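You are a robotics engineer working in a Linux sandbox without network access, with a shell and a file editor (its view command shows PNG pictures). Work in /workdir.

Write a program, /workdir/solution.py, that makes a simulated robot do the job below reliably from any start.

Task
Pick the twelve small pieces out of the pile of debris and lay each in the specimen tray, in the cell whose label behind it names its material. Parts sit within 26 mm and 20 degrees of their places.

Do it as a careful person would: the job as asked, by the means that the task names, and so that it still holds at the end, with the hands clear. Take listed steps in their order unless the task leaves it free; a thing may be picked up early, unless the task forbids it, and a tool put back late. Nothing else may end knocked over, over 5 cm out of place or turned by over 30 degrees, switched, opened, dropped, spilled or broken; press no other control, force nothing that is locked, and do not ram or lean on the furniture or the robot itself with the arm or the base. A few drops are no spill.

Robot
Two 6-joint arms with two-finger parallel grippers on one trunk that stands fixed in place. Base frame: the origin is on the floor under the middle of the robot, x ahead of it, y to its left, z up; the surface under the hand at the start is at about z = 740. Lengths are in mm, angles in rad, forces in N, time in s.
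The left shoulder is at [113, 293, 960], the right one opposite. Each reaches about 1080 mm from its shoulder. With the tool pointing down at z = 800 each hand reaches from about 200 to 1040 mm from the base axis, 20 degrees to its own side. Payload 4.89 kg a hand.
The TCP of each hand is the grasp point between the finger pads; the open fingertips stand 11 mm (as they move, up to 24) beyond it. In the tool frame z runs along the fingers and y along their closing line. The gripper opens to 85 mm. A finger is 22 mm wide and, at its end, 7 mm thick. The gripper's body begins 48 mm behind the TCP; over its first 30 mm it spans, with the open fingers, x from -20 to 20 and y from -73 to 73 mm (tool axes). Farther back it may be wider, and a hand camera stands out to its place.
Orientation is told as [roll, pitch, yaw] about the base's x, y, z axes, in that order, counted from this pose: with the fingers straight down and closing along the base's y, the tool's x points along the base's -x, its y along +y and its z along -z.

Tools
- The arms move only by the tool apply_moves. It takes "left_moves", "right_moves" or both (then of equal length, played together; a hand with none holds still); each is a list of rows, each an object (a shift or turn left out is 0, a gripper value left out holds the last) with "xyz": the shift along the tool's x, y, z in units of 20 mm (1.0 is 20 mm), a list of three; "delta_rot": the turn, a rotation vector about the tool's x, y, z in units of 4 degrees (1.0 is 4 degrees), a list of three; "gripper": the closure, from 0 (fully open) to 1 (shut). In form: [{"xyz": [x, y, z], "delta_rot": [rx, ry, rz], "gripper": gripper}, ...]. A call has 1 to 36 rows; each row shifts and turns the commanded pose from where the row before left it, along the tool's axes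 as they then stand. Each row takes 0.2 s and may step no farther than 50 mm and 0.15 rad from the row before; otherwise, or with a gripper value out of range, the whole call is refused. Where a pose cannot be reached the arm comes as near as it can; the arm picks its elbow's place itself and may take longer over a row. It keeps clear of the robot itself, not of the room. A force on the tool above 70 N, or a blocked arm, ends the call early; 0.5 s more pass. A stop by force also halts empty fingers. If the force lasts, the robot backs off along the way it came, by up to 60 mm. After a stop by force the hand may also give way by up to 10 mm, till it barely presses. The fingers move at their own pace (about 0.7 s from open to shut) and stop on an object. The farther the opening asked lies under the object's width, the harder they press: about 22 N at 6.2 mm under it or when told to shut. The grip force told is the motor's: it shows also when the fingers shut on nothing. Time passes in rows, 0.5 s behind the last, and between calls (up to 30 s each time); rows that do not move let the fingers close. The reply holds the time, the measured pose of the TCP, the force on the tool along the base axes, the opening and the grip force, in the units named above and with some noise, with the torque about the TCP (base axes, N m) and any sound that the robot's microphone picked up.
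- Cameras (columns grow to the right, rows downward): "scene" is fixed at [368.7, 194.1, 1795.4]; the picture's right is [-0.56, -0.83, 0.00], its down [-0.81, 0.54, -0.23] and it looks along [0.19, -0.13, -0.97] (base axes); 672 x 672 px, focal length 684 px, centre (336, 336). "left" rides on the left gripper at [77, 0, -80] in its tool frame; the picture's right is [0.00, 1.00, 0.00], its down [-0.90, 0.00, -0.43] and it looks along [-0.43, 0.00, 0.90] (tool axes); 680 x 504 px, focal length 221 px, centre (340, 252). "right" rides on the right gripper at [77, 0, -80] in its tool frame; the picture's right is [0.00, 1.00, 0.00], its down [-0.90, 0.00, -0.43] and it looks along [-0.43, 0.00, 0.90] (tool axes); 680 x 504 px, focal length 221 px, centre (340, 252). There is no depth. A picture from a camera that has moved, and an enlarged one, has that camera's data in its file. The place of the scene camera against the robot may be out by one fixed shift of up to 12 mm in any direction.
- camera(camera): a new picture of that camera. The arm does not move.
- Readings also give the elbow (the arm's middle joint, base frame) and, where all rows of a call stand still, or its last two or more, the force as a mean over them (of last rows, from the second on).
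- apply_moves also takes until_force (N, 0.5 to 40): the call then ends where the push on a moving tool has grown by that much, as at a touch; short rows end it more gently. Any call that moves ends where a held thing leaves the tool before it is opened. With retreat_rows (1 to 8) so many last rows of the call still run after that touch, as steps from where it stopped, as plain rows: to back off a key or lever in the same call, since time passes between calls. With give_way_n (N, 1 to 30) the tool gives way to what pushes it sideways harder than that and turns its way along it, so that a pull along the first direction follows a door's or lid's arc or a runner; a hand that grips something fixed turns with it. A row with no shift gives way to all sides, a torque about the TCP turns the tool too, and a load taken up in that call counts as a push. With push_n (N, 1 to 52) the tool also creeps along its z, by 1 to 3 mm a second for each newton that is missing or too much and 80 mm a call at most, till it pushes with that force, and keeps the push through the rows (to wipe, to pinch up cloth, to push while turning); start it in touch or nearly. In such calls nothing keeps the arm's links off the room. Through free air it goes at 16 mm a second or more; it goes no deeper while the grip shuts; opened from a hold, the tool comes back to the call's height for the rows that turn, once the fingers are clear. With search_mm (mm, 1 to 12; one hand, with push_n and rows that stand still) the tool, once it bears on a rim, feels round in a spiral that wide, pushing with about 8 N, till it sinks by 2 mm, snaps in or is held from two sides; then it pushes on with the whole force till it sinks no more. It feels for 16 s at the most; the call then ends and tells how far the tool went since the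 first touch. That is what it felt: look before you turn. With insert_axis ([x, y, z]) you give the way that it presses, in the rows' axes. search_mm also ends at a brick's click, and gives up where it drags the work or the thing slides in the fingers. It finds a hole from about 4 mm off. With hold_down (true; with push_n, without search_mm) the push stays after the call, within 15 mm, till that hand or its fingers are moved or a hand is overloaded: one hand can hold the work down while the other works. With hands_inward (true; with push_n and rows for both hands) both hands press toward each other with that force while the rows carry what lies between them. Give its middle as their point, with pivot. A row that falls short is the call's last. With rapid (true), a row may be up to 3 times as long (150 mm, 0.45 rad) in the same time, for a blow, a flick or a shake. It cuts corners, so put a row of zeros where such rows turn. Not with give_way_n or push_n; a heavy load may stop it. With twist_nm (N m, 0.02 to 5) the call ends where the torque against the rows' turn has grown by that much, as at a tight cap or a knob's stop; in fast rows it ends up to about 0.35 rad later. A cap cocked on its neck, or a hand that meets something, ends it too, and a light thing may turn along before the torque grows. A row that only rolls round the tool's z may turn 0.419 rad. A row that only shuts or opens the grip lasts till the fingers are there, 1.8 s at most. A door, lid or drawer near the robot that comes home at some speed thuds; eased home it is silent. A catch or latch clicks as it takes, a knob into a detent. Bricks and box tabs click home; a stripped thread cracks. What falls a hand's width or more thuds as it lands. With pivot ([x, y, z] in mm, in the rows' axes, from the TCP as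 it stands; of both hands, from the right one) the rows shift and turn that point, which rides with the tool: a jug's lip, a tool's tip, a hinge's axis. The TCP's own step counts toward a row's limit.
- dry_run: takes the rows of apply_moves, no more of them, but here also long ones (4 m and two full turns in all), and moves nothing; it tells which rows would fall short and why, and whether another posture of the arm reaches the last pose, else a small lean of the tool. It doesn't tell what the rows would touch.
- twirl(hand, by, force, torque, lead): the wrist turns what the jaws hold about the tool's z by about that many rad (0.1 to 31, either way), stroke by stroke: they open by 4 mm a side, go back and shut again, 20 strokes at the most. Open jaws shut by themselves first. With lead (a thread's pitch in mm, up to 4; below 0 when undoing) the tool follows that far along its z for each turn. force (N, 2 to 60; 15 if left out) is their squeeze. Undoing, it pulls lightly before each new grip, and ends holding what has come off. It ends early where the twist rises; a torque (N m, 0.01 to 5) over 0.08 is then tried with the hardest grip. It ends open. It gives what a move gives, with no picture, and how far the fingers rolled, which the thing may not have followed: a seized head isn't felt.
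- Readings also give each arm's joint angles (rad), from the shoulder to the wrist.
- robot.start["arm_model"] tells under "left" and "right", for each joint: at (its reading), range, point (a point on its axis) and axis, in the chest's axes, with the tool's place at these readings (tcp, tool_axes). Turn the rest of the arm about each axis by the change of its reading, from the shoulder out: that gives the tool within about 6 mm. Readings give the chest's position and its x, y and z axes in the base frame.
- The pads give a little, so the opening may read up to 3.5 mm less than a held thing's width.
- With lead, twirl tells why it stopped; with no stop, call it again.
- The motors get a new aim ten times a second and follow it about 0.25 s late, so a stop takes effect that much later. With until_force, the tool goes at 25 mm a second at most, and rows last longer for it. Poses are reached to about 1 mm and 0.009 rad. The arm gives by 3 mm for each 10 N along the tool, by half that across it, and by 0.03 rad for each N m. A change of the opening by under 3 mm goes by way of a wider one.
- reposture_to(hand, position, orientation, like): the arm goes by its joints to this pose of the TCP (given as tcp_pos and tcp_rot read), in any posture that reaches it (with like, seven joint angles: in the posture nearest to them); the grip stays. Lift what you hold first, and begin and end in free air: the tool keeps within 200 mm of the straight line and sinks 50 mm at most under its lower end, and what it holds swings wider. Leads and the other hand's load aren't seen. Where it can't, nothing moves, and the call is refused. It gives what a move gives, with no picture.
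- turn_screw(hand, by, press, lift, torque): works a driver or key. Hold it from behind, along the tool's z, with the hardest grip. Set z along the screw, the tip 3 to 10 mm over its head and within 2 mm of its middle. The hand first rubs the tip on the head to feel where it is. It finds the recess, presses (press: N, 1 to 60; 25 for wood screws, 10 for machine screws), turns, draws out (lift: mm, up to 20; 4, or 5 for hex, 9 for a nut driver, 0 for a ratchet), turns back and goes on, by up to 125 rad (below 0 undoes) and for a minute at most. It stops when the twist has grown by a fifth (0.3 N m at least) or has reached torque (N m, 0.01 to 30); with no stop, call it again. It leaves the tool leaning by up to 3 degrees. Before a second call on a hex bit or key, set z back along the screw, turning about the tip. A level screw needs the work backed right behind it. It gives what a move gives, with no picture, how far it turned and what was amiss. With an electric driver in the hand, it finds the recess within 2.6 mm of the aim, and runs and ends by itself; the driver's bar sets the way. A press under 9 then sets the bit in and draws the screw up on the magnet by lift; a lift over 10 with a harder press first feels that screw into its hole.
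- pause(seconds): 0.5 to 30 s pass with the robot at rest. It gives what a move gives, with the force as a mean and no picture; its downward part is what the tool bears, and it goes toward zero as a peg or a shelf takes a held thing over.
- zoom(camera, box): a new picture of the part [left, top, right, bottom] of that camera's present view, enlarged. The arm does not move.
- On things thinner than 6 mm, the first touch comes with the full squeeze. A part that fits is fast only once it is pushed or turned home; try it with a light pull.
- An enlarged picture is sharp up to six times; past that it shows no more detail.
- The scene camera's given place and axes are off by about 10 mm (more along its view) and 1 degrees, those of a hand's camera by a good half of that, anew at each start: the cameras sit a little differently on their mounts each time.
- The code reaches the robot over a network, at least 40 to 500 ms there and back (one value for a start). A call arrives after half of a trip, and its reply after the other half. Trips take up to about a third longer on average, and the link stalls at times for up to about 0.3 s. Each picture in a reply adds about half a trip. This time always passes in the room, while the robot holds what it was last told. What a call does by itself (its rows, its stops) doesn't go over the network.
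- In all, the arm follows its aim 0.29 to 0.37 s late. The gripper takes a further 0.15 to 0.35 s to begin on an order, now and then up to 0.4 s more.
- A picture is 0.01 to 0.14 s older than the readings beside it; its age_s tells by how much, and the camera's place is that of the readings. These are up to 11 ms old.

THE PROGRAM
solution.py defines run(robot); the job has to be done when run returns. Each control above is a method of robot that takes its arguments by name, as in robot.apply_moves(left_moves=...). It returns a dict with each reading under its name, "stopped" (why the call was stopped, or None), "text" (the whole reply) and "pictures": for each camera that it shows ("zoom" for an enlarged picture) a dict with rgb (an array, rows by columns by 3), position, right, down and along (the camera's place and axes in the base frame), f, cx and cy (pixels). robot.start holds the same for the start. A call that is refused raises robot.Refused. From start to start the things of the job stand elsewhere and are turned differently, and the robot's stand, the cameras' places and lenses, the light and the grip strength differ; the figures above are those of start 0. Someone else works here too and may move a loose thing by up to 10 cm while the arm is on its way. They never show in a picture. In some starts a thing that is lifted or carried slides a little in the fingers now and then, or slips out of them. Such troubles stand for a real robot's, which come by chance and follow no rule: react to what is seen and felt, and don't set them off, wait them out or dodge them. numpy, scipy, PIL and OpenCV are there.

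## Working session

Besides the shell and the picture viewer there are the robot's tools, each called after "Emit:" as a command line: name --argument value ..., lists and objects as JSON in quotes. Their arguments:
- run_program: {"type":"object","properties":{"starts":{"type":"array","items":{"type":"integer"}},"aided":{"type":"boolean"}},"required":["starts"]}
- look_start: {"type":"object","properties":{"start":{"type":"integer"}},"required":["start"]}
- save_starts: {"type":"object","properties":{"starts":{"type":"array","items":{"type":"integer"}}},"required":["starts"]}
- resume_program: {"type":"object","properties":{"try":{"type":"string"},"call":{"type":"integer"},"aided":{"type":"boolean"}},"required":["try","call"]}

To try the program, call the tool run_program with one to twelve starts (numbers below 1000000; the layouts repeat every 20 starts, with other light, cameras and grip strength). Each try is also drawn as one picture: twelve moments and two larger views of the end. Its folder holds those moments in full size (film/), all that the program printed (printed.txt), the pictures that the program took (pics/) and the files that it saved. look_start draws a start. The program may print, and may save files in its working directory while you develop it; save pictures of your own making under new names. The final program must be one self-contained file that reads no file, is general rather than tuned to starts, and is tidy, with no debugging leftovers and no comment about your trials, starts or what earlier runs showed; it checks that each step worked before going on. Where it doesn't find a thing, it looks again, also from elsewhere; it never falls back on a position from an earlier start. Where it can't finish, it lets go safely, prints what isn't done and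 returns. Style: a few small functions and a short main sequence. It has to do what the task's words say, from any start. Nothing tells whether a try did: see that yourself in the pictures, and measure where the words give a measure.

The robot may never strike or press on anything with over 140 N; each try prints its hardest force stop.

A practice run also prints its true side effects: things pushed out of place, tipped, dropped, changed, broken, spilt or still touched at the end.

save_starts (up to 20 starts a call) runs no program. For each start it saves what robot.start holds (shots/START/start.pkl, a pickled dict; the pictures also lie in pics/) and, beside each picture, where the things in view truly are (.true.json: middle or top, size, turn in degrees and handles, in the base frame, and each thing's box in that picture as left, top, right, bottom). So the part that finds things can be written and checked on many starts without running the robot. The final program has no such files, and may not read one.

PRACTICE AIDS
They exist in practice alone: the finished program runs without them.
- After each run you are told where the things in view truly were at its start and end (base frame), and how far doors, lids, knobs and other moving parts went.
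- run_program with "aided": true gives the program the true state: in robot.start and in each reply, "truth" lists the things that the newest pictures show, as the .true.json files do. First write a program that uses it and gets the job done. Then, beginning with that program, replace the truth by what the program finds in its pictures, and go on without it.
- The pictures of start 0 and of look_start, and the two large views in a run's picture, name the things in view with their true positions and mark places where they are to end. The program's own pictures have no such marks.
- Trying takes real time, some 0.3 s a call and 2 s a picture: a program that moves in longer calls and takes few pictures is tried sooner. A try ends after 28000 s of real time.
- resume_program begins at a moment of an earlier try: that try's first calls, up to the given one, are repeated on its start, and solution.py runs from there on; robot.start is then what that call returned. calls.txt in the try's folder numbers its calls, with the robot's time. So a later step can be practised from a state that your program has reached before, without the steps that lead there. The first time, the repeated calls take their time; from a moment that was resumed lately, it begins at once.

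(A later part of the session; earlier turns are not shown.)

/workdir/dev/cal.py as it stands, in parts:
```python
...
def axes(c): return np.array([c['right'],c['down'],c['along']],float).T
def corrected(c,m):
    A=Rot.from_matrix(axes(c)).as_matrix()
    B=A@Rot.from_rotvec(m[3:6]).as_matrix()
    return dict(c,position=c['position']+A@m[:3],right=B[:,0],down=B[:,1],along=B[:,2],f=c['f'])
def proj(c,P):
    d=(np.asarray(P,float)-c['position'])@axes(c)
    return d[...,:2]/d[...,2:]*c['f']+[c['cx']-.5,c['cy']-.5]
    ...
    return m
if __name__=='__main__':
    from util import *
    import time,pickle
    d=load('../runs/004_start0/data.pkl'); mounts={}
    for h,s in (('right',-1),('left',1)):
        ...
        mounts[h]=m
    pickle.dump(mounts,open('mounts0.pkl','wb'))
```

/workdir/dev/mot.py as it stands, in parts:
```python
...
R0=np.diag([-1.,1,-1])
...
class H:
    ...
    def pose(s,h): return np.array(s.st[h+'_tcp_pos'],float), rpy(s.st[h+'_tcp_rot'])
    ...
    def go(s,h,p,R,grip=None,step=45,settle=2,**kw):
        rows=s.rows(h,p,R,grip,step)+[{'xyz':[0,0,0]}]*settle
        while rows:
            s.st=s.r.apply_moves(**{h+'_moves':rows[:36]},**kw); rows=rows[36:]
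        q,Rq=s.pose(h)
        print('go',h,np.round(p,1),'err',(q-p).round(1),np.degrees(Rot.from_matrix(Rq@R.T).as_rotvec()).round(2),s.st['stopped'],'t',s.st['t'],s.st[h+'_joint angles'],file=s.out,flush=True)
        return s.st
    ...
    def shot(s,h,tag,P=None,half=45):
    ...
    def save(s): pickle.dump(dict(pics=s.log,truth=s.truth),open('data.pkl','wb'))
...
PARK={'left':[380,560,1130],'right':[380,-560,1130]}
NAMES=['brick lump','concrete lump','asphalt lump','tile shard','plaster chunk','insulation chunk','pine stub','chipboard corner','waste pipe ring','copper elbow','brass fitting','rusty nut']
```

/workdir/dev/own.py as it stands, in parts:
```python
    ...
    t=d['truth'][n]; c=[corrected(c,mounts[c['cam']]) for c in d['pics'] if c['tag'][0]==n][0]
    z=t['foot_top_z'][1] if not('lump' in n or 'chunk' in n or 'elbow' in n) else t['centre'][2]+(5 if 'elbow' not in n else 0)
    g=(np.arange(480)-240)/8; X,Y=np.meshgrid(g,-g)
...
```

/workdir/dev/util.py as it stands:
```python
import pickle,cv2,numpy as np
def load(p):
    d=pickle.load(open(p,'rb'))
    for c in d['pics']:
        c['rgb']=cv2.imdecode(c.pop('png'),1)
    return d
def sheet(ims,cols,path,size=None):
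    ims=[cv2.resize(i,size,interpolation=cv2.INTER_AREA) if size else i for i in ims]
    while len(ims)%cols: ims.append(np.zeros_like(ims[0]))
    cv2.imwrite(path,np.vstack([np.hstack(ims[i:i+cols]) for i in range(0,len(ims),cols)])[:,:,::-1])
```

View /workdir/dev/a.png

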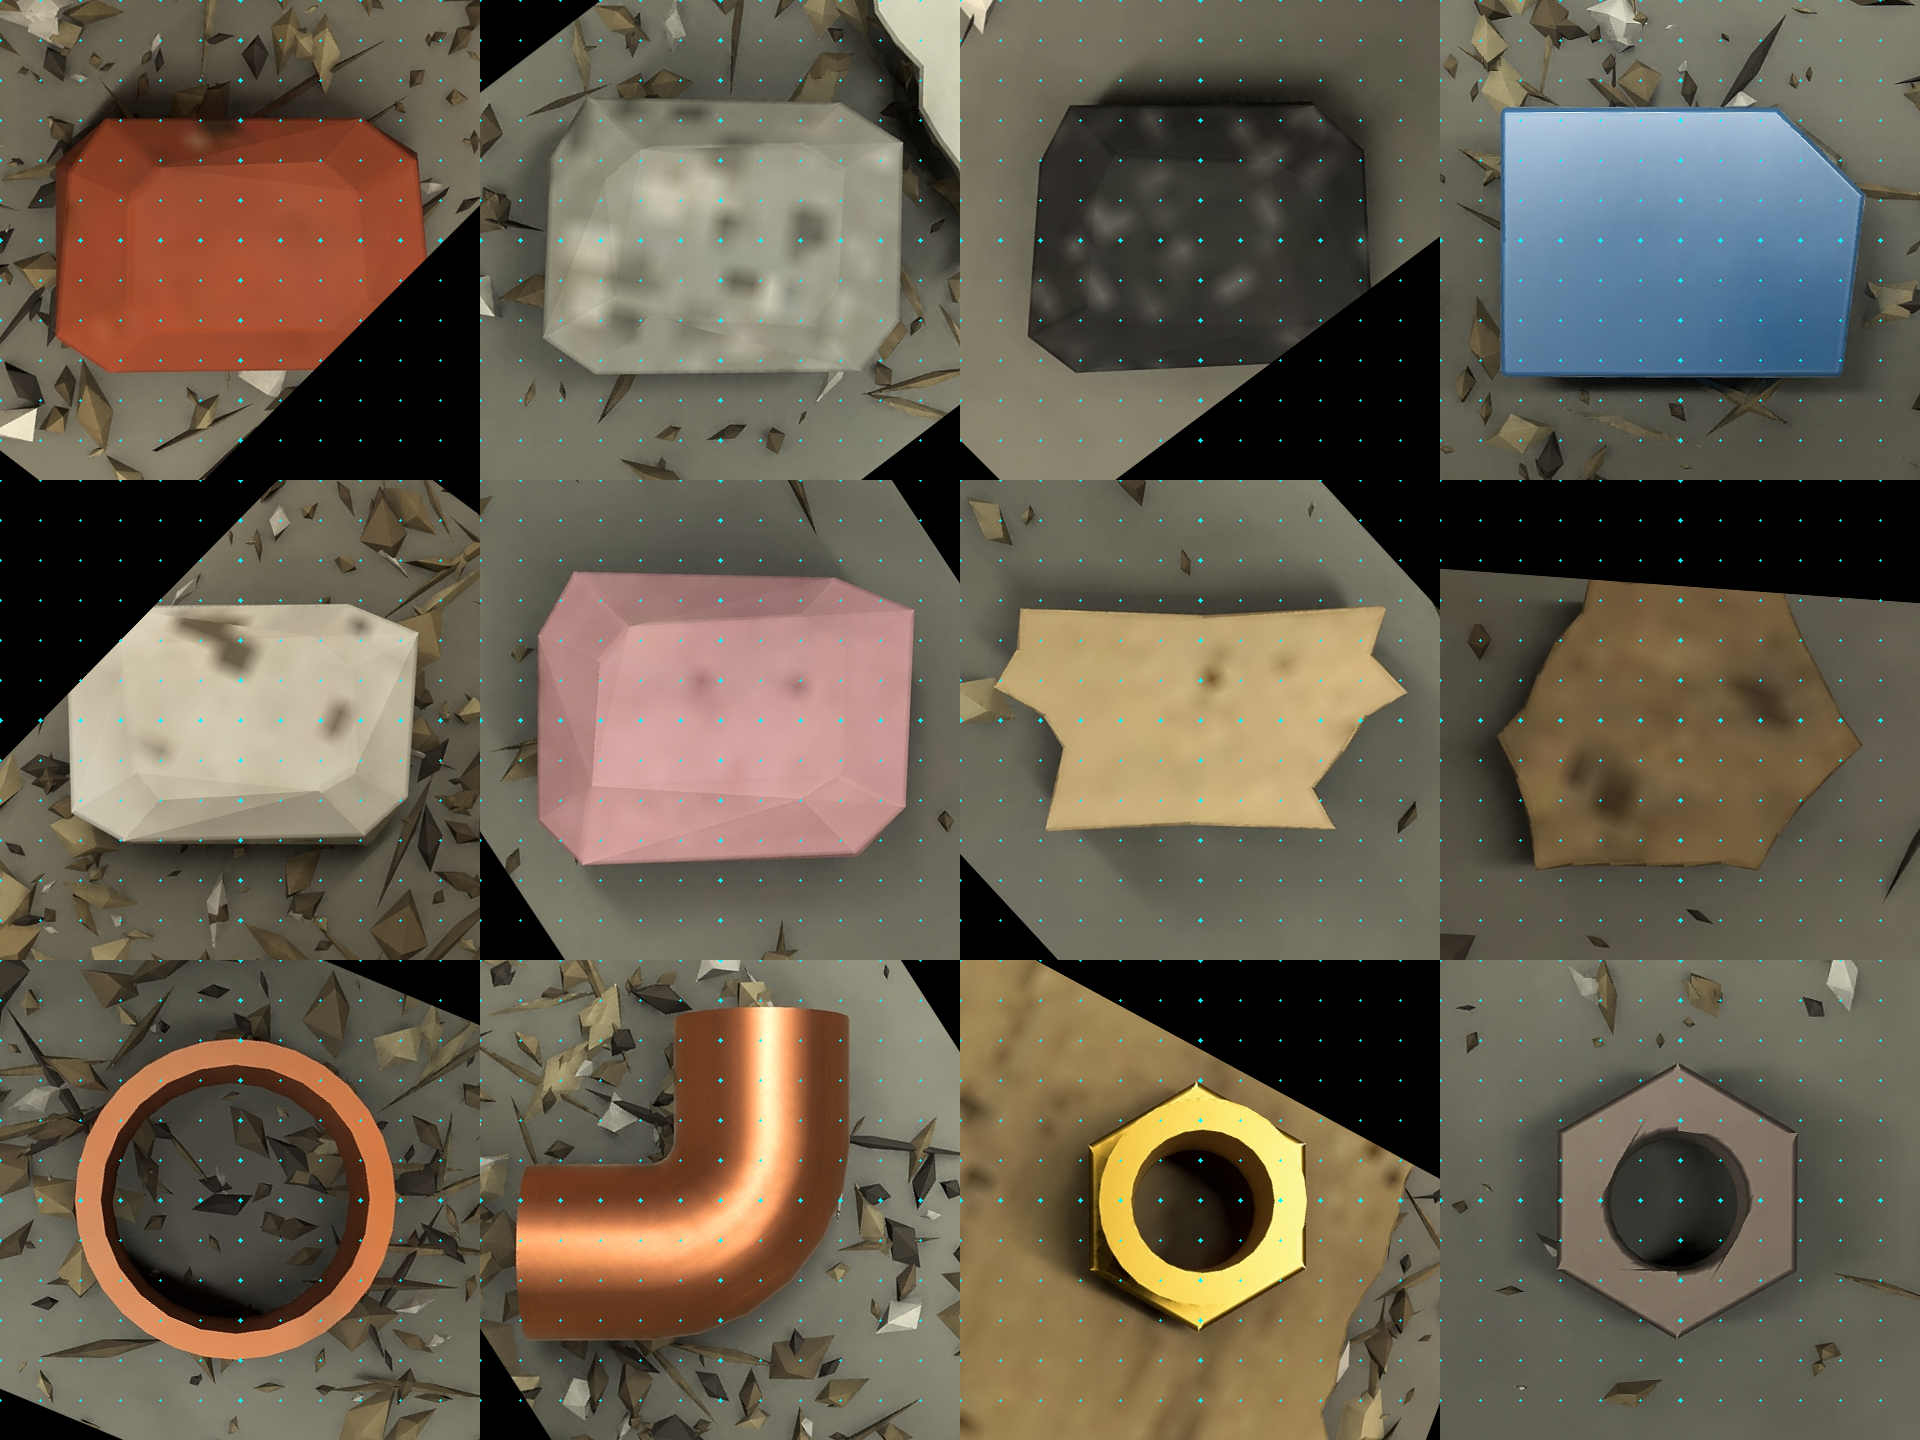

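View /workdir/dev/b.png

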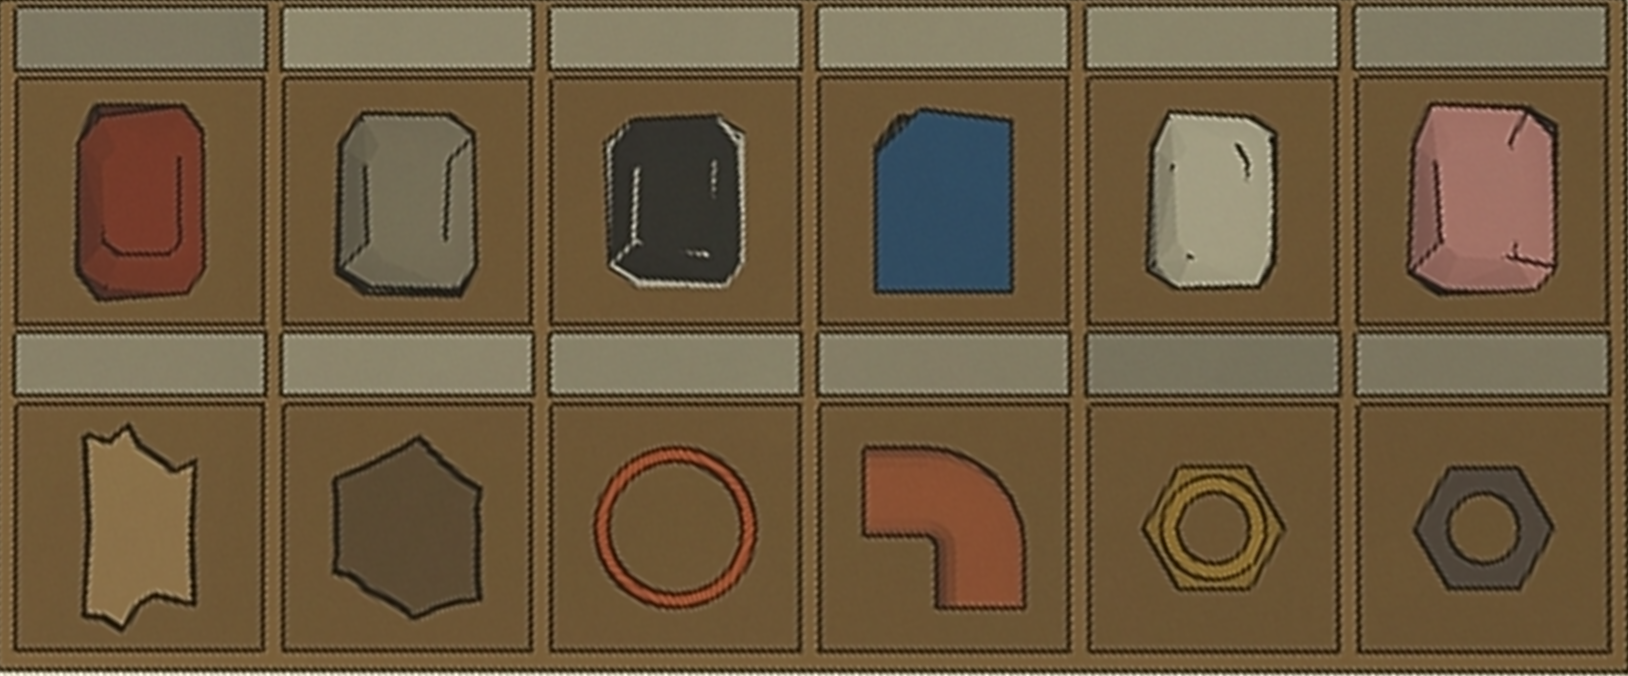

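```bash
cd /workdir/dev; cat > geo.py <<'E'
import numpy as np, cv2
from scipy.spatial import cKDTree
from scipy.spatial.transform import Rotation as Rot
from cal import axes, proj, corrected
def unit(v): return v/np.maximum(np.linalg.norm(v,axis=-1,keepdims=True),1e-9)
class Shape:
    def __init__(s,rings,crease=.75):
        rings=np.array(rings,float); m,n=rings.shape[:2]
        s.rings=rings; V=rings.reshape(-1,3)
        tris=[]
        for i in range(m-1):
            for j in range(n):
                a,b,c,d=i*n+j,i*n+(j+1)%n,(i+1)*n+(j+1)%n,(i+1)*n+j
                tris+= [(a,b,c),(a,c,d)] if np.cross(V[b]-V[a],V[c]-V[a])@(V[d]-V[a])<=0 else [(a,b,d),(b,c,d)]
        _,first,inv=np.unique(V.round(3)+0.,axis=0,return_index=True,return_inverse=True)
        tris=np.array([t for t in first[inv.ravel()][tris] if len(set(t))==3])
        N=unit(np.cross(V[tris[:,1]]-V[tris[:,0]],V[tris[:,2]]-V[tris[:,0]]))
        face={(t[k],t[k-2]):f for f,t in enumerate(tris) for k in range(3)}
        S=[]
        for (a,b),f in face.items():
            g=face.get((b,a))
            if a<b and g is not None and N[f]@N[g]<.9995:
                k=max(1,round(np.linalg.norm(V[b]-V[a])/1.5))
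                S+=[(a,b,f,g,(i+.5)/k) for i in range(k)]
        S=np.array(S); s.a,s.b,f,g=S[:,:4].astype(int).T; s.t=S[:,4:]
        s.V,s.tris,s.N=V,tris,N
        s.p=V[s.a]*(1-s.t)+V[s.b]*s.t; s.d=unit(V[s.b]-V[s.a]); s.n1,s.n2=N[f],N[g]
        s.sharp=(s.n1*s.n2).sum(1)<crease
    def edges(s,eye):
        ray=eye-s.p
        f1,f2=(s.n1*ray).sum(1)>0,(s.n2*ray).sum(1)>0
        i=np.flatnonzero((f1!=f2)|(f1&s.sharp))
        T=s.V[s.tris]-eye; T=T[(T[:,0]*s.N).sum(1)<-1e-3]
        w=np.linalg.inv(T.transpose(0,2,1))@-ray[i].T
        i=i[~((w.min(1)>1e-6)&(w.sum(1)>1+.5/np.linalg.norm(eye))).any(0)]
        out=unit(np.cross(s.d[i],ray[i])); out*=np.sign((out*(s.n1+s.n2)[i]).sum(1)+1e-9)[:,None]
        return i,out,(f1!=f2)[i]
def ring(xy,z): return np.c_[xy,np.broadcast_to(z,len(xy))]
def capped(rings): return [np.tile(np.mean(rings[0],0),(len(rings[0]),1)),*rings,np.tile(np.mean(rings[-1],0),(len(rings[0]),1))]
def prism(xy,z0,z1): return capped([ring(xy,z0),ring(xy,z1)])
A=np.arange(24)*np.pi/12; CIRCLE=np.c_[np.cos(A),np.sin(A)]
HEX=CIRCLE/np.cos((A+np.pi/6)%(np.pi/3)-np.pi/6)[:,None]
def turned(*prof): return [ring(o*r,z) for o,r,z in prof+prof[:1]]
def elbow(r=11,R=13,leg=17,c=9.5):
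    cen=[(c-R-leg,-c,0)]+[(c-R+R*np.sin(a),-c+R-R*np.cos(a),a) for a in np.linspace(0,np.pi/2,7)]+[(c,R-c+leg,np.pi/2)]
    return capped([np.c_[x-r*np.sin(a)*CIRCLE[::2,0],y+r*np.cos(a)*CIRCLE[::2,0],r*CIRCLE[::2,1]] for x,y,a in cen])
def view(c,target,mm,half):
    d=target-c['position']; z=unit(d); x=unit(np.cross(c['down'],z)); n=int(2*half/mm)
    v=dict(position=c['position'],right=x,down=np.cross(z,x),along=z,f=np.linalg.norm(d)/mm,cx=n/2,cy=n/2,mm=mm)
    K=lambda c:np.array([[c['f'],0,c['cx']-.5],[0,c['f'],c['cy']-.5],[0,0,1]])@axes(c).T
    Hm=K(v)@np.linalg.inv(K(c))
    v['rgb']=cv2.warpPerspective(c['rgb'],Hm,(n,n),borderMode=cv2.BORDER_REPLICATE)
    return v
def edge_points(v,lo=.008,hi=.018):
    L=cv2.GaussianBlur(np.log(v['rgb'].astype(np.float32)+20),(0,0),1.1)
    gx,gy=cv2.Sobel(L,-1,1,0)/8,cv2.Sobel(L,-1,0,1)/8
    E=cv2.Canny(np.int16(gx*5000),np.int16(gy*5000),lo*5000,hi*5000,L2gradient=True)
    r,c=np.nonzero(E); g=np.stack([gx[r,c],gy[r,c]],2)
    g=g[np.arange(len(r)),(g**2).sum(2).argmax(1)]
    return np.c_[c,r].astype(float),unit(g),np.linalg.norm(g,axis=1)
def draw(v,sh,R,p,im=None,col=(0,255,0)):
    im=v['rgb'].copy() if im is None else im
    i,out,sil=sh.edges(R.T@(v['position']-p))
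    for u,s in zip(proj(v,sh.p[i]@R.T+p),sil): cv2.circle(im,(int(round(u[0])),int(round(u[1]))),1,col if s else (0,200,255),-1)
    return im
E
cat > shapefit.py <<'E'
from geo import *
from util import *
from mot import NAMES
import pickle,sys
d=load('../runs/004_start0/data.pkl'); mounts=pickle.load(open('mounts0.pkl','rb'))
def px(pts,k): return np.array([((x-480*(k%4)-240)/8,(240-(y-480*(k//4)))/8) for x,y in pts])
LUMP={0:([(417,157),(362,120),(107,120),(57,167),(57,338),(110,371),(380,369),(430,325)],[(360,185),(325,162),(158,167),(128,195),(133,305),(160,332),(335,330),(365,300)],30),
1:([(902,142),(838,104),(590,100),(552,155),(544,337),(596,373),(860,370),(898,320)],[(843,168),(803,145),(642,148),(618,180),(608,295),(640,318),(810,325),(840,290)],30),
2:([(1364,152),(1313,104),(1072,106),(1040,162),(1029,335),(1076,372),(1330,362),(1373,320)],[(1310,185),(1280,160),(1118,155),(1095,185),(1085,295),(1115,320),(1280,318),(1315,290)],26),
4:([(418,632),(348,604),(110,606),(68,650),(72,808),(122,840),(365,835),(408,797)],[(352,665),(315,645),(155,640),(125,665),(138,773),(160,792),(320,792),(355,765)],23),
5:([(913,610),(835,578),(575,572),(540,635),(540,820),(583,863),(857,853),(905,805)],[(845,635),(800,615),(630,625),(600,660),(592,785),(625,805),(805,798),(838,775)],32)}
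POLY={3:([(1863,197),(1778,108),(1502,108),(1502,376),(1842,376)],1,9),
6:([(1406,691),(1371,655),(1385,606),(1200,615),(1020,608),(1018,648),(994,688),(1048,716),(1063,747),(1046,829),(1195,823),(1335,828),(1313,789),(1363,717)],-12,12),
7:([(1862,743),(1815,665),(1780,572),(1690,578),(1592,574),(1583,615),(1548,660),(1527,708),(1498,736),(1526,800),(1536,867),(1680,863),(1757,868),(1800,797)],-9.5,9.5)}
def setup(k,n):
    if k in LUMP:
        o,t,h=LUMP[k]; o,t=px(o,k),px(t,k)
        x0=np.r_[o.ravel(),o.ravel(),t.ravel(),np.full(8,.2*h),np.full(8,h/2)]
        return x0,np.r_[np.full(48,1.5),np.full(8,2.5),np.full(8,.7)],lambda x:capped([ring(x[:16].reshape(8,2),-h/2),ring(x[16:32].reshape(8,2),x[48:56]),ring(x[32:48].reshape(8,2),x[56:64])])
    if k in POLY:
        o,z0,z1=POLY[k]; o=px(o,k)
        return np.r_[o.ravel(),z0,z1],np.r_[np.ones(o.size),2 if k==3 else .01,1],lambda x:prism(x[:-2].reshape(-1,2),x[-2],x[-1])
    if k==8: return np.array([20,16.8,-12,12,0,0]),np.ones(6),lambda x:np.array(turned((CIRCLE,x[0],x[2]),(CIRCLE,x[0],x[3]),(CIRCLE,x[1],x[3]),(CIRCLE,x[1],x[2])))+[x[4],x[5],0]
    if k==9: return np.array([11,13,17,9.5,-4.5,3.5]),np.array([1,1,1,.001,1,1]),lambda x:np.array(elbow(*x[:4]))+[x[4],x[5],0]
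    if k==10: return np.array([15,13,9,-14,-3,14,0,0]),np.ones(8),lambda x:np.array(turned((HEX,x[0],x[3]),(HEX,x[0],x[4]),(CIRCLE,x[1],x[4]),(CIRCLE,x[1],x[5]),(CIRCLE,x[2],x[5]),(CIRCLE,x[2],x[3])))+[x[6],x[7],0]
    if k==11: return np.array([15,9,-9,9,0,0]),np.ones(6),lambda x:np.array(turned((HEX,x[0],x[2]),(HEX,x[0],x[3]),(CIRCLE,x[1],x[3]),(CIRCLE,x[1],x[2])))+[x[4],x[5],0]
if __name__=='__main__':
  ims=[];res={}
  for k,n in enumerate(NAMES):
    t=d['truth'][n]; R=Rot.from_euler('z',t['yaw'],degrees=True).as_matrix(); p=np.r_[t['centre'][:2],np.mean(t['foot_top_z'])]
    VS=[view(corrected(c,mounts[c['cam']]),p,.2,38) for c in d['pics'] if c['tag'][0]==n]
    for v in VS:
        q,g,m=edge_points(v); v['q']=np.r_[q,q]; v['g']=np.r_[g,-g]; v['tree']=cKDTree(np.c_[v['q']*.2,v['g']*4])
    x0,sd,make=setup(k,n); x=x0.astype(float)
    for sig in [1.5]*4+[1]*4+[.6]*5+[.3]*6:
        sh=Shape(make(x),.8 if k not in LUMP else .93); D=np.stack([(np.array(make(x+.01*e)).reshape(-1,3)-sh.V)/.01 for e in np.eye(len(x))],2)
        J=[];r=[];W=[]
        for v in VS:
            i,out,sil=sh.edges(R.T@(v['position']-p)); P=sh.p[i]@R.T+p; u=proj(v,P); nn=unit(proj(v,P+.1*out@R.T)-u)
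            dist,j=v['tree'].query(np.c_[u*.2,nn*4]); e=((v['q'][j]-u)*nn).sum(1)*.2
            W.append(np.exp(-.5*(dist/(sig+.15))**2)*np.where(sil,1,.4)); r.append(e)
            J.append(np.einsum('nk,nkp->np',out,D[sh.a[i]]*(1-sh.t[i,:,None])+D[sh.b[i]]*sh.t[i,:,None]))
        J,r,W=np.vstack(J),np.concatenate(r),np.concatenate(W)
        x+=np.linalg.solve(J.T@(J*W[:,None])+np.diag(.6/sd**2+.5),J.T@(W*r)-.6*(x-x0)/sd**2)
    res[n]=x; print(n,round(W.mean(),2),np.median(abs(r)).round(2),x.round(1).tolist())
    sh=Shape(make(x),.8 if k not in LUMP else .93)
    ims+=[draw(VS[i],sh,R,p)[25:355,25:355] for i in (0,3,6)]
  sheet(ims,6,'a.png'); pickle.dump(res,open('shape0.pkl','wb'))
E
time python3 shapefit.py
```

```text
brick lump 0.4 0.17 [24.1, 10.8, 15.0, 13.5, -16.3, 15.4, -21.7, 9.3, -20.8, -11.6, -16.4, -15.0, 17.1, -14.2, 22.5, -10.1, 22.0, 10.0, 15.1, 15.3, -16.8, 15.2, -22.5, 9.0, -22.7, -12.2, -16.4, -16.3, 17.9, -16.0, 24.5, -10.8, 14.3, 6.1, 9.5, 9.1, -9.6, 9.0, -12.6, 5.2, -13.1, -7.5, -10.0, -9.8, 11.2, -9.9, 14.7, -6.5, 6.4, 5.5, 5.3, 5.1, 6.0, 6.4, 5.3, 4.1, 14.3, 14.5, 14.1, 14.3, 14.9, 14.6, 14.5, 13.9]
concrete lump 0.39 0.17 [23.0, 12.5, 15.4, 16.3, -16.9, 17.3, -20.9, 10.9, -22.9, -12.2, -17.1, -16.4, 16.6, -15.3, 22.2, -9.4, 22.6, 12.0, 15.2, 17.2, -16.6, 17.9, -21.0, 10.5, -21.9, -12.1, -15.6, -16.6, 17.5, -16.2, 22.2, -10.2, 14.9, 8.5, 10.2, 10.9, -9.3, 10.8, -12.5, 7.4, -13.8, -7.0, -9.6, -9.0, 11.1, -10.4, 14.5, -5.9, 7.0, 5.5, 6.1, 4.9, 7.6, 6.6, 7.4, 6.2, 14.2, 13.9, 14.5, 14.5, 15.1, 15.0, 14.4, 14.3]
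asphalt lump 0.39 0.18 [20.0, 10.8, 15.6, 18.1, -14.4, 16.7, -20.1, 10.8, -20.7, -11.4, -15.2, -13.7, 16.9, -15.3, 19.5, -9.7, 20.4, 11.3, 14.1, 16.8, -16.3, 16.6, -20.1, 9.9, -21.5, -11.9, -15.2, -16.7, 15.8, -14.8, 21.3, -10.4, 13.1, 7.3, 9.9, 9.2, -10.5, 10.6, -12.4, 6.6, -14.0, -7.1, -10.6, -9.5, 10.1, -9.5, 14.4, -6.7, 5.0, 6.3, 6.8, 4.1, 6.4, 5.4, 5.9, 6.2, 12.9, 12.8, 13.2, 12.7, 13.1, 12.9, 12.6, 13.1]
tile shard 0.7 0.12 [22.9, 5.6, 12.2, 16.3, -22.6, 16.5, -22.7, -17.0, 19.9, -17.1, -0.1, 8.3]
plaster chunk 0.42 0.14 [21.3, 11.1, 13.7, 14.8, -16.8, 14.3, -21.3, 8.2, -21.1, -10.9, -14.7, -14.6, 16.8, -13.8, 20.2, -9.5, 22.2, 11.2, 13.6, 14.8, -15.5, 14.4, -22.0, 9.1, -21.4, -11.5, -14.7, -15.2, 15.6, -14.5, 21.0, -9.5, 15.8, 7.2, 9.2, 9.9, -10.4, 8.7, -14.3, 5.9, -12.5, -6.7, -9.6, -9.9, 9.8, -9.0, 14.2, -6.4, 5.4, 4.8, 4.7, 3.9, 4.4, 5.5, 3.7, 4.1, 12.0, 11.2, 11.0, 11.4, 11.3, 10.8, 11.6, 11.3]
insulation chunk 0.46 0.12 [21.9, 13.5, 14.2, 16.2, -17.8, 16.7, -21.3, 11.2, -21.7, -12.0, -16.8, -15.0, 19.5, -17.8, 21.6, -10.8, 23.9, 13.5, 13.9, 17.3, -18.4, 18.6, -22.6, 10.7, -22.8, -12.6, -17.3, -17.9, 17.0, -16.8, 22.7, -11.0, 14.4, 11.2, 9.9, 11.9, -10.9, 10.9, -14.0, 7.1, -15.1, -7.9, -11.7, -8.3, 9.8, -9.5, 13.5, -7.1, 7.8, 8.1, 4.7, 5.7, 6.1, 8.2, 4.6, 7.9, 15.6, 15.5, 16.2, 15.7, 16.3, 16.0, 14.8, 15.4]
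pine stub 0.53 0.17 [24.7, 3.2, 21.5, 8.5, 23.2, 13.9, 0.0, 13.0, -22.3, 14.0, -22.8, 9.1, -25.0, 4.0, -19.3, 0.5, -17.0, -3.6, -19.2, -13.6, -0.8, -12.9, 16.0, -13.3, 14.3, -8.5, 20.7, 0.2, -12.0, 11.9]
chipboard corner 0.56 0.15 [22.6, -3.4, 16.8, 6.8, 12.3, 17.6, 1.1, 17.2, -11.1, 18.1, -12.3, 13.6, -16.8, 7.8, -19.5, 1.8, -22.8, -1.7, -19.4, -10.0, -18.1, -18.0, 0.0, -18.1, 9.4, -18.4, 15.4, -10.2, -9.5, 8.9]
waste pipe ring 0.63 0.08 [20.0, 16.8, -11.8, 12.2, -0.6, 0.2]
copper elbow 0.63 0.13 [11.0, 14.0, 15.0, 9.5, -4.2, 3.0]
brass fitting 0.59 0.1 [15.1, 13.0, 9.0, -14.2, -3.1, 13.8, 0.1, -0.1]
rusty nut 0.64 0.09 [15.0, 8.9, -8.8, 9.2, -0.4, -0.3]
real	0m7.604s
user	0m8.807s
sys	0m1.536s
```

View /workdir/dev/a.png

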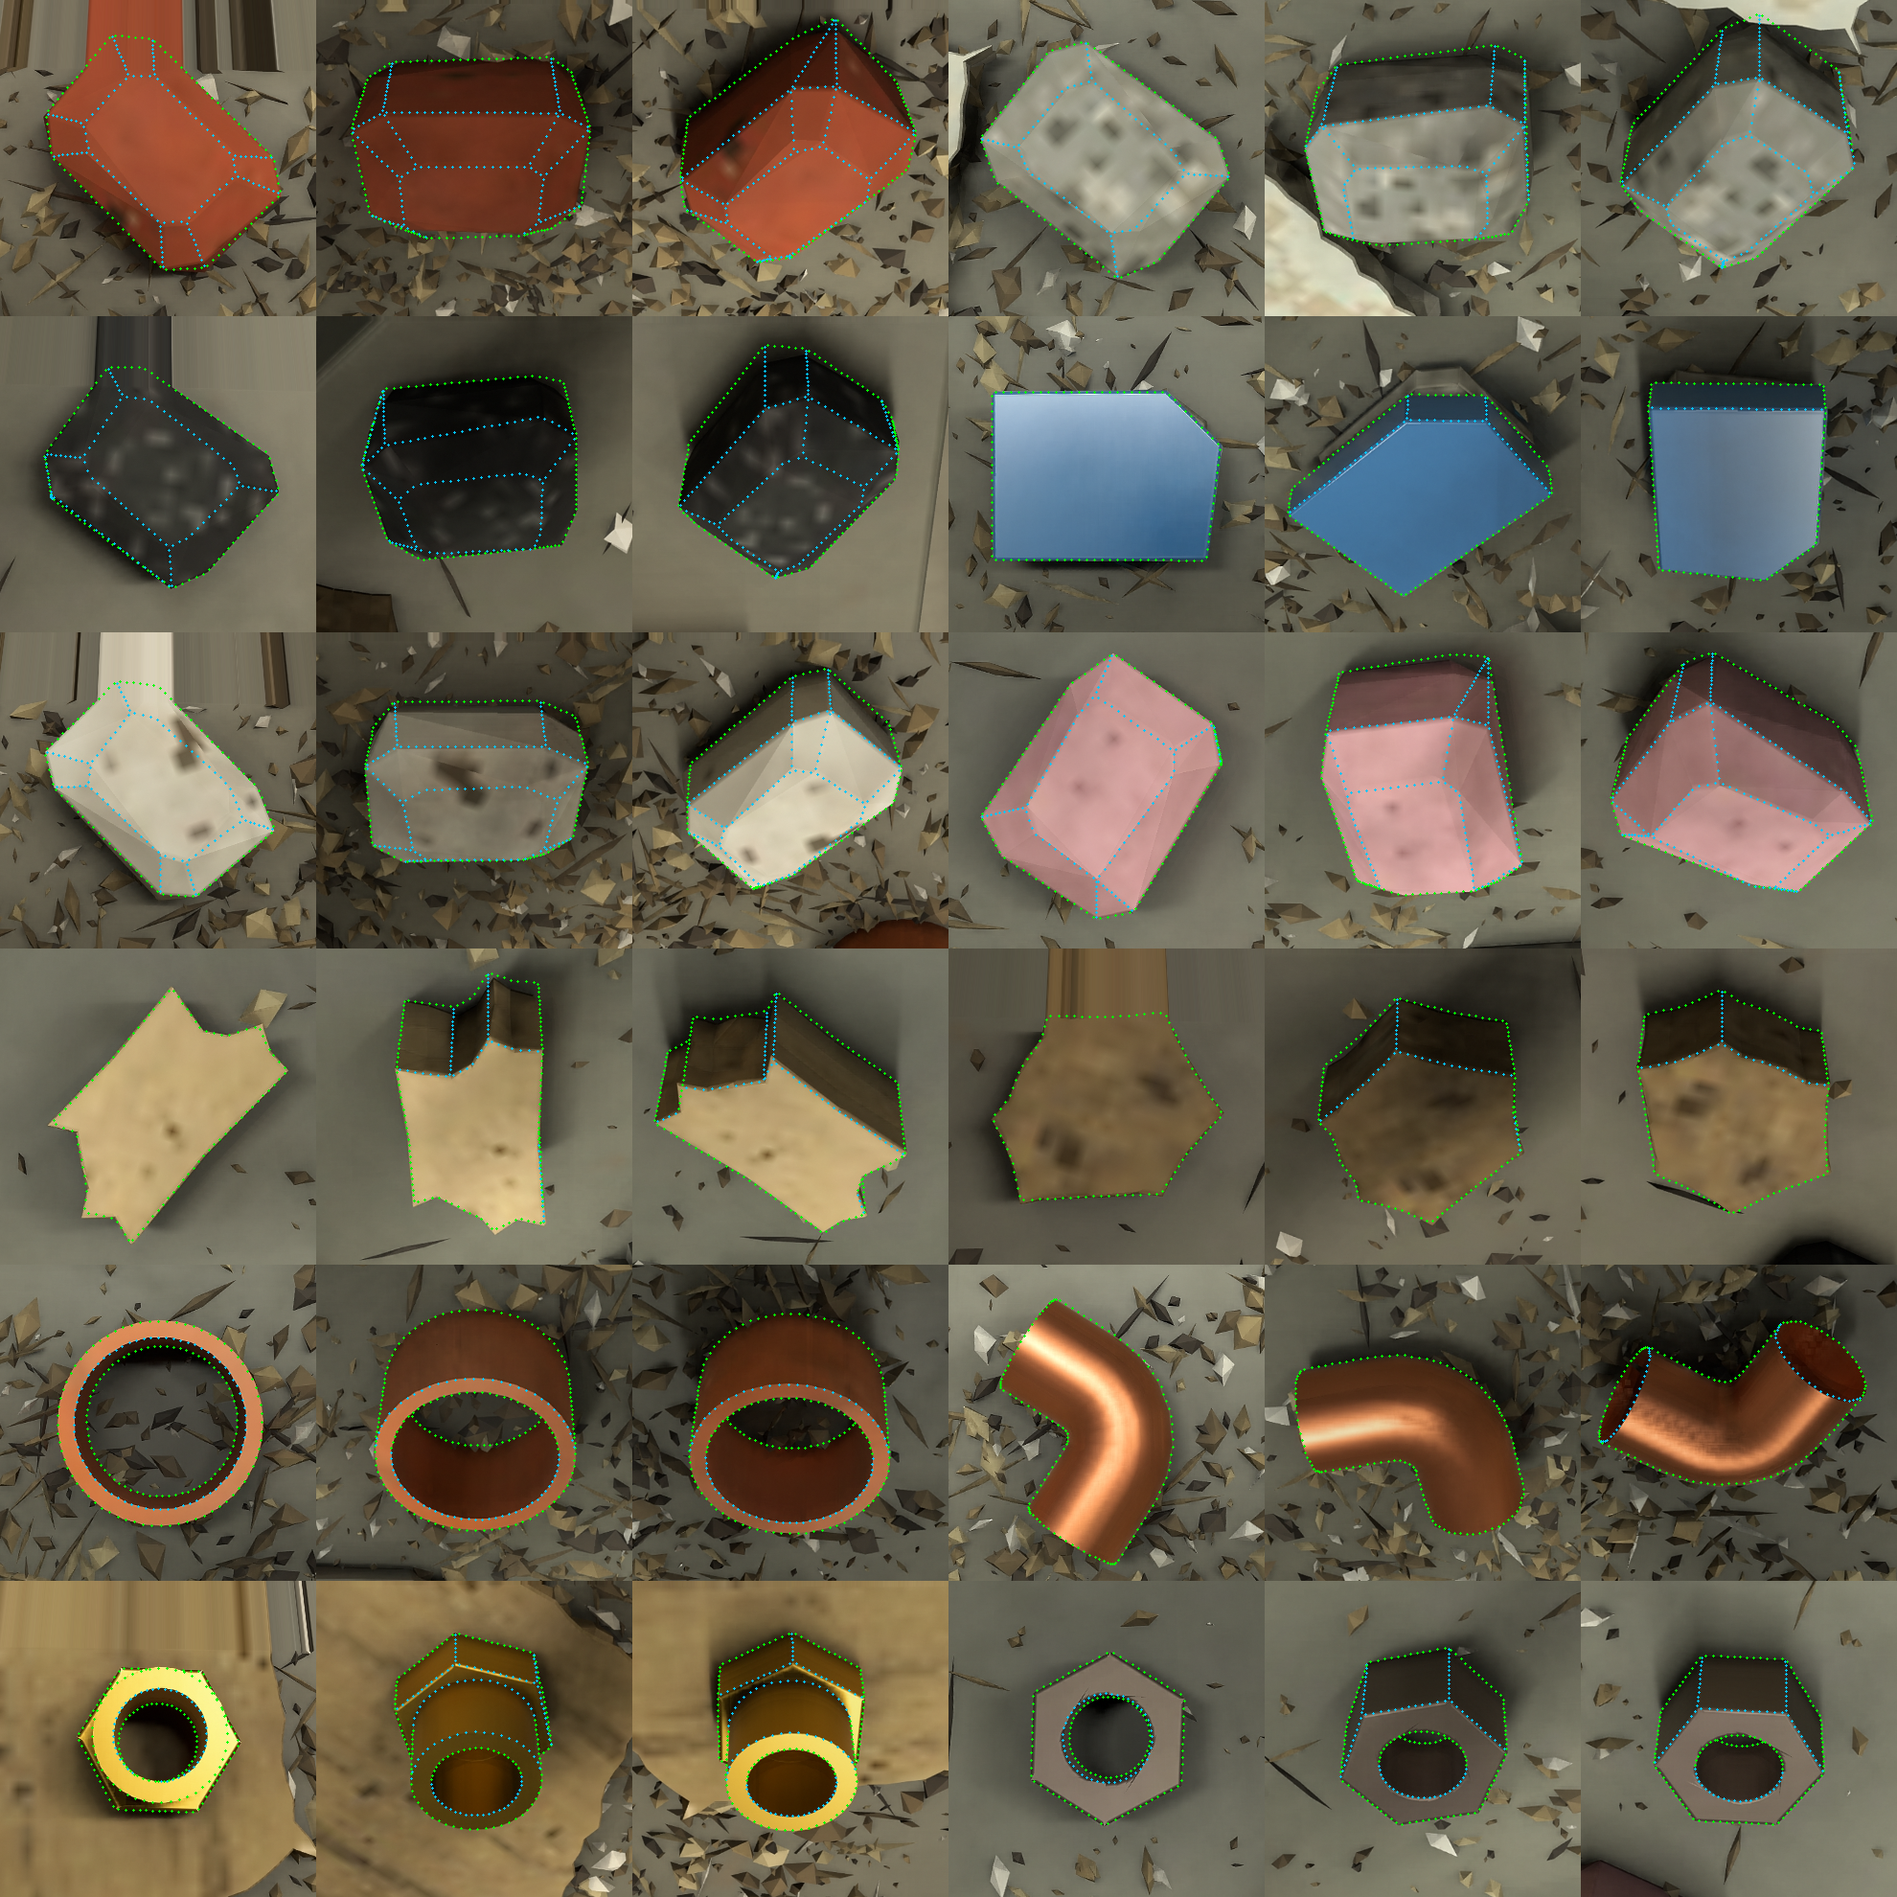

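```bash
cd /workdir; cat dev/mot.py > solution.py; cat >> solution.py <<'E'
SIDE={'left':1,'right':-1}
def unit(v): return v/np.maximum(np.linalg.norm(v,axis=-1,keepdims=True),1e-9)
def posture(hand,p,R):
    s=SIDE[hand]; W=p-242*R[:,2]-[60,420*s,960]
    head=np.arctan2(W[1],W[0])+s*np.arcsin(min(1,134/np.hypot(*W[:2])))
    n=np.array([-np.sin(head),np.cos(head),0]); u=unit(np.cross(R[:,2],n))
    return np.linalg.norm(W+134*s*n-100*u),np.arctan2(R[:,1]@-u,R[:,0]@-u),head
def orient(yaw,lean): return Rot.from_rotvec(lean).as_matrix()@Rot.from_euler('z',yaw).as_matrix()@R0
def look(h,hand,c,t,tag,yaw=0,lean=(0,0,0),half=55,grip=0):
    d=unit(np.r_[c[:2]-[60,420*SIDE[hand]],0])
    for extra in (0,.15,.3,.45,.6):
        R=orient(yaw,np.array(lean)+extra*np.cross(d,[0,0,1])); p=c-R@t
        st,tw,_=posture(hand,p,R)
        if st<800: break
    h.go(hand,p,R,grip=grip); print('   pred',round(st),round(tw,3),extra,file=h.out)
    h.shot(hand,tag,c,half=half)
def run(robot):
    h=H(robot); rng=np.random.default_rng(int(robot.start['left_tcp_pos'][0]*10))
    for a in PARK: h.go(a,PARK[a],R0)
    full=h.shot('scene',('full',))
    T=dict(h.truth)
    c=full; g=np.arange(-400,400)*2.; X,Y=np.meshgrid(600+g,g,indexing='ij')
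    im=cv2.remap(c['rgb'],proj(c,np.dstack([X,Y,0*X+764])).astype(np.float32),None,cv2.INTER_LINEAR)
    t=np.zeros((84,204,3),np.uint8)+np.uint8([160,125,80]); t[33:42]=t[75:84]=220
    m=cv2.matchTemplate(im,t,cv2.TM_CCOEFF_NORMED); i,j=np.unravel_index(m.argmax(),m.shape)
    tray=np.array([X[i+42,j+102],Y[i+42,j+102],740.]); print(tray,round(float(m.max()),2)); h.truth['tray']=tray
    for y in (-480,-160,160,480): h.shot('scene',('tile',y),tray+[45,y,0],half=290)
    for hand in ('right','left'):
        s=SIDE[hand]; c=tray+[70,s*130,0]
        for i,(t,yaw,lean) in enumerate([((40,-80,160),0,(0,0,0)),((90,80,160),0,(0,0,0)),((50,0,170),1.1,(.35,-.15,0)),((50,0,130),-1.1,(-.35,-.15,0)),((20,0,180),0,(0,-.35,0))]):
            look(h,hand,c,np.array(t),('calib',i),yaw,lean,half=120)
        for n in NAMES:
            c0=np.array(T[n]['centre']); c=c0+np.r_[rng.normal(0,6,2),0]
            if (c0[1]>0)!=(hand=='left'): continue
            look(h,hand,c,np.array([77,-60,90]),(n,'A'))
            look(h,hand,c,np.array([45,70,90]),(n,'B'))
            yaw=(np.radians(T[n]['yaw'])+np.pi/2)%np.pi-np.pi/2
            look(h,hand,c0,np.array([0,0,80]),(n,'C'),yaw,half=45,grip=0.4)
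        p,R=h.pose(hand); h.go(hand,[p[0],p[1],950],R)
        h.go(hand,PARK[hand],R0)
    h.save()
E
```

```text
(no output)
```

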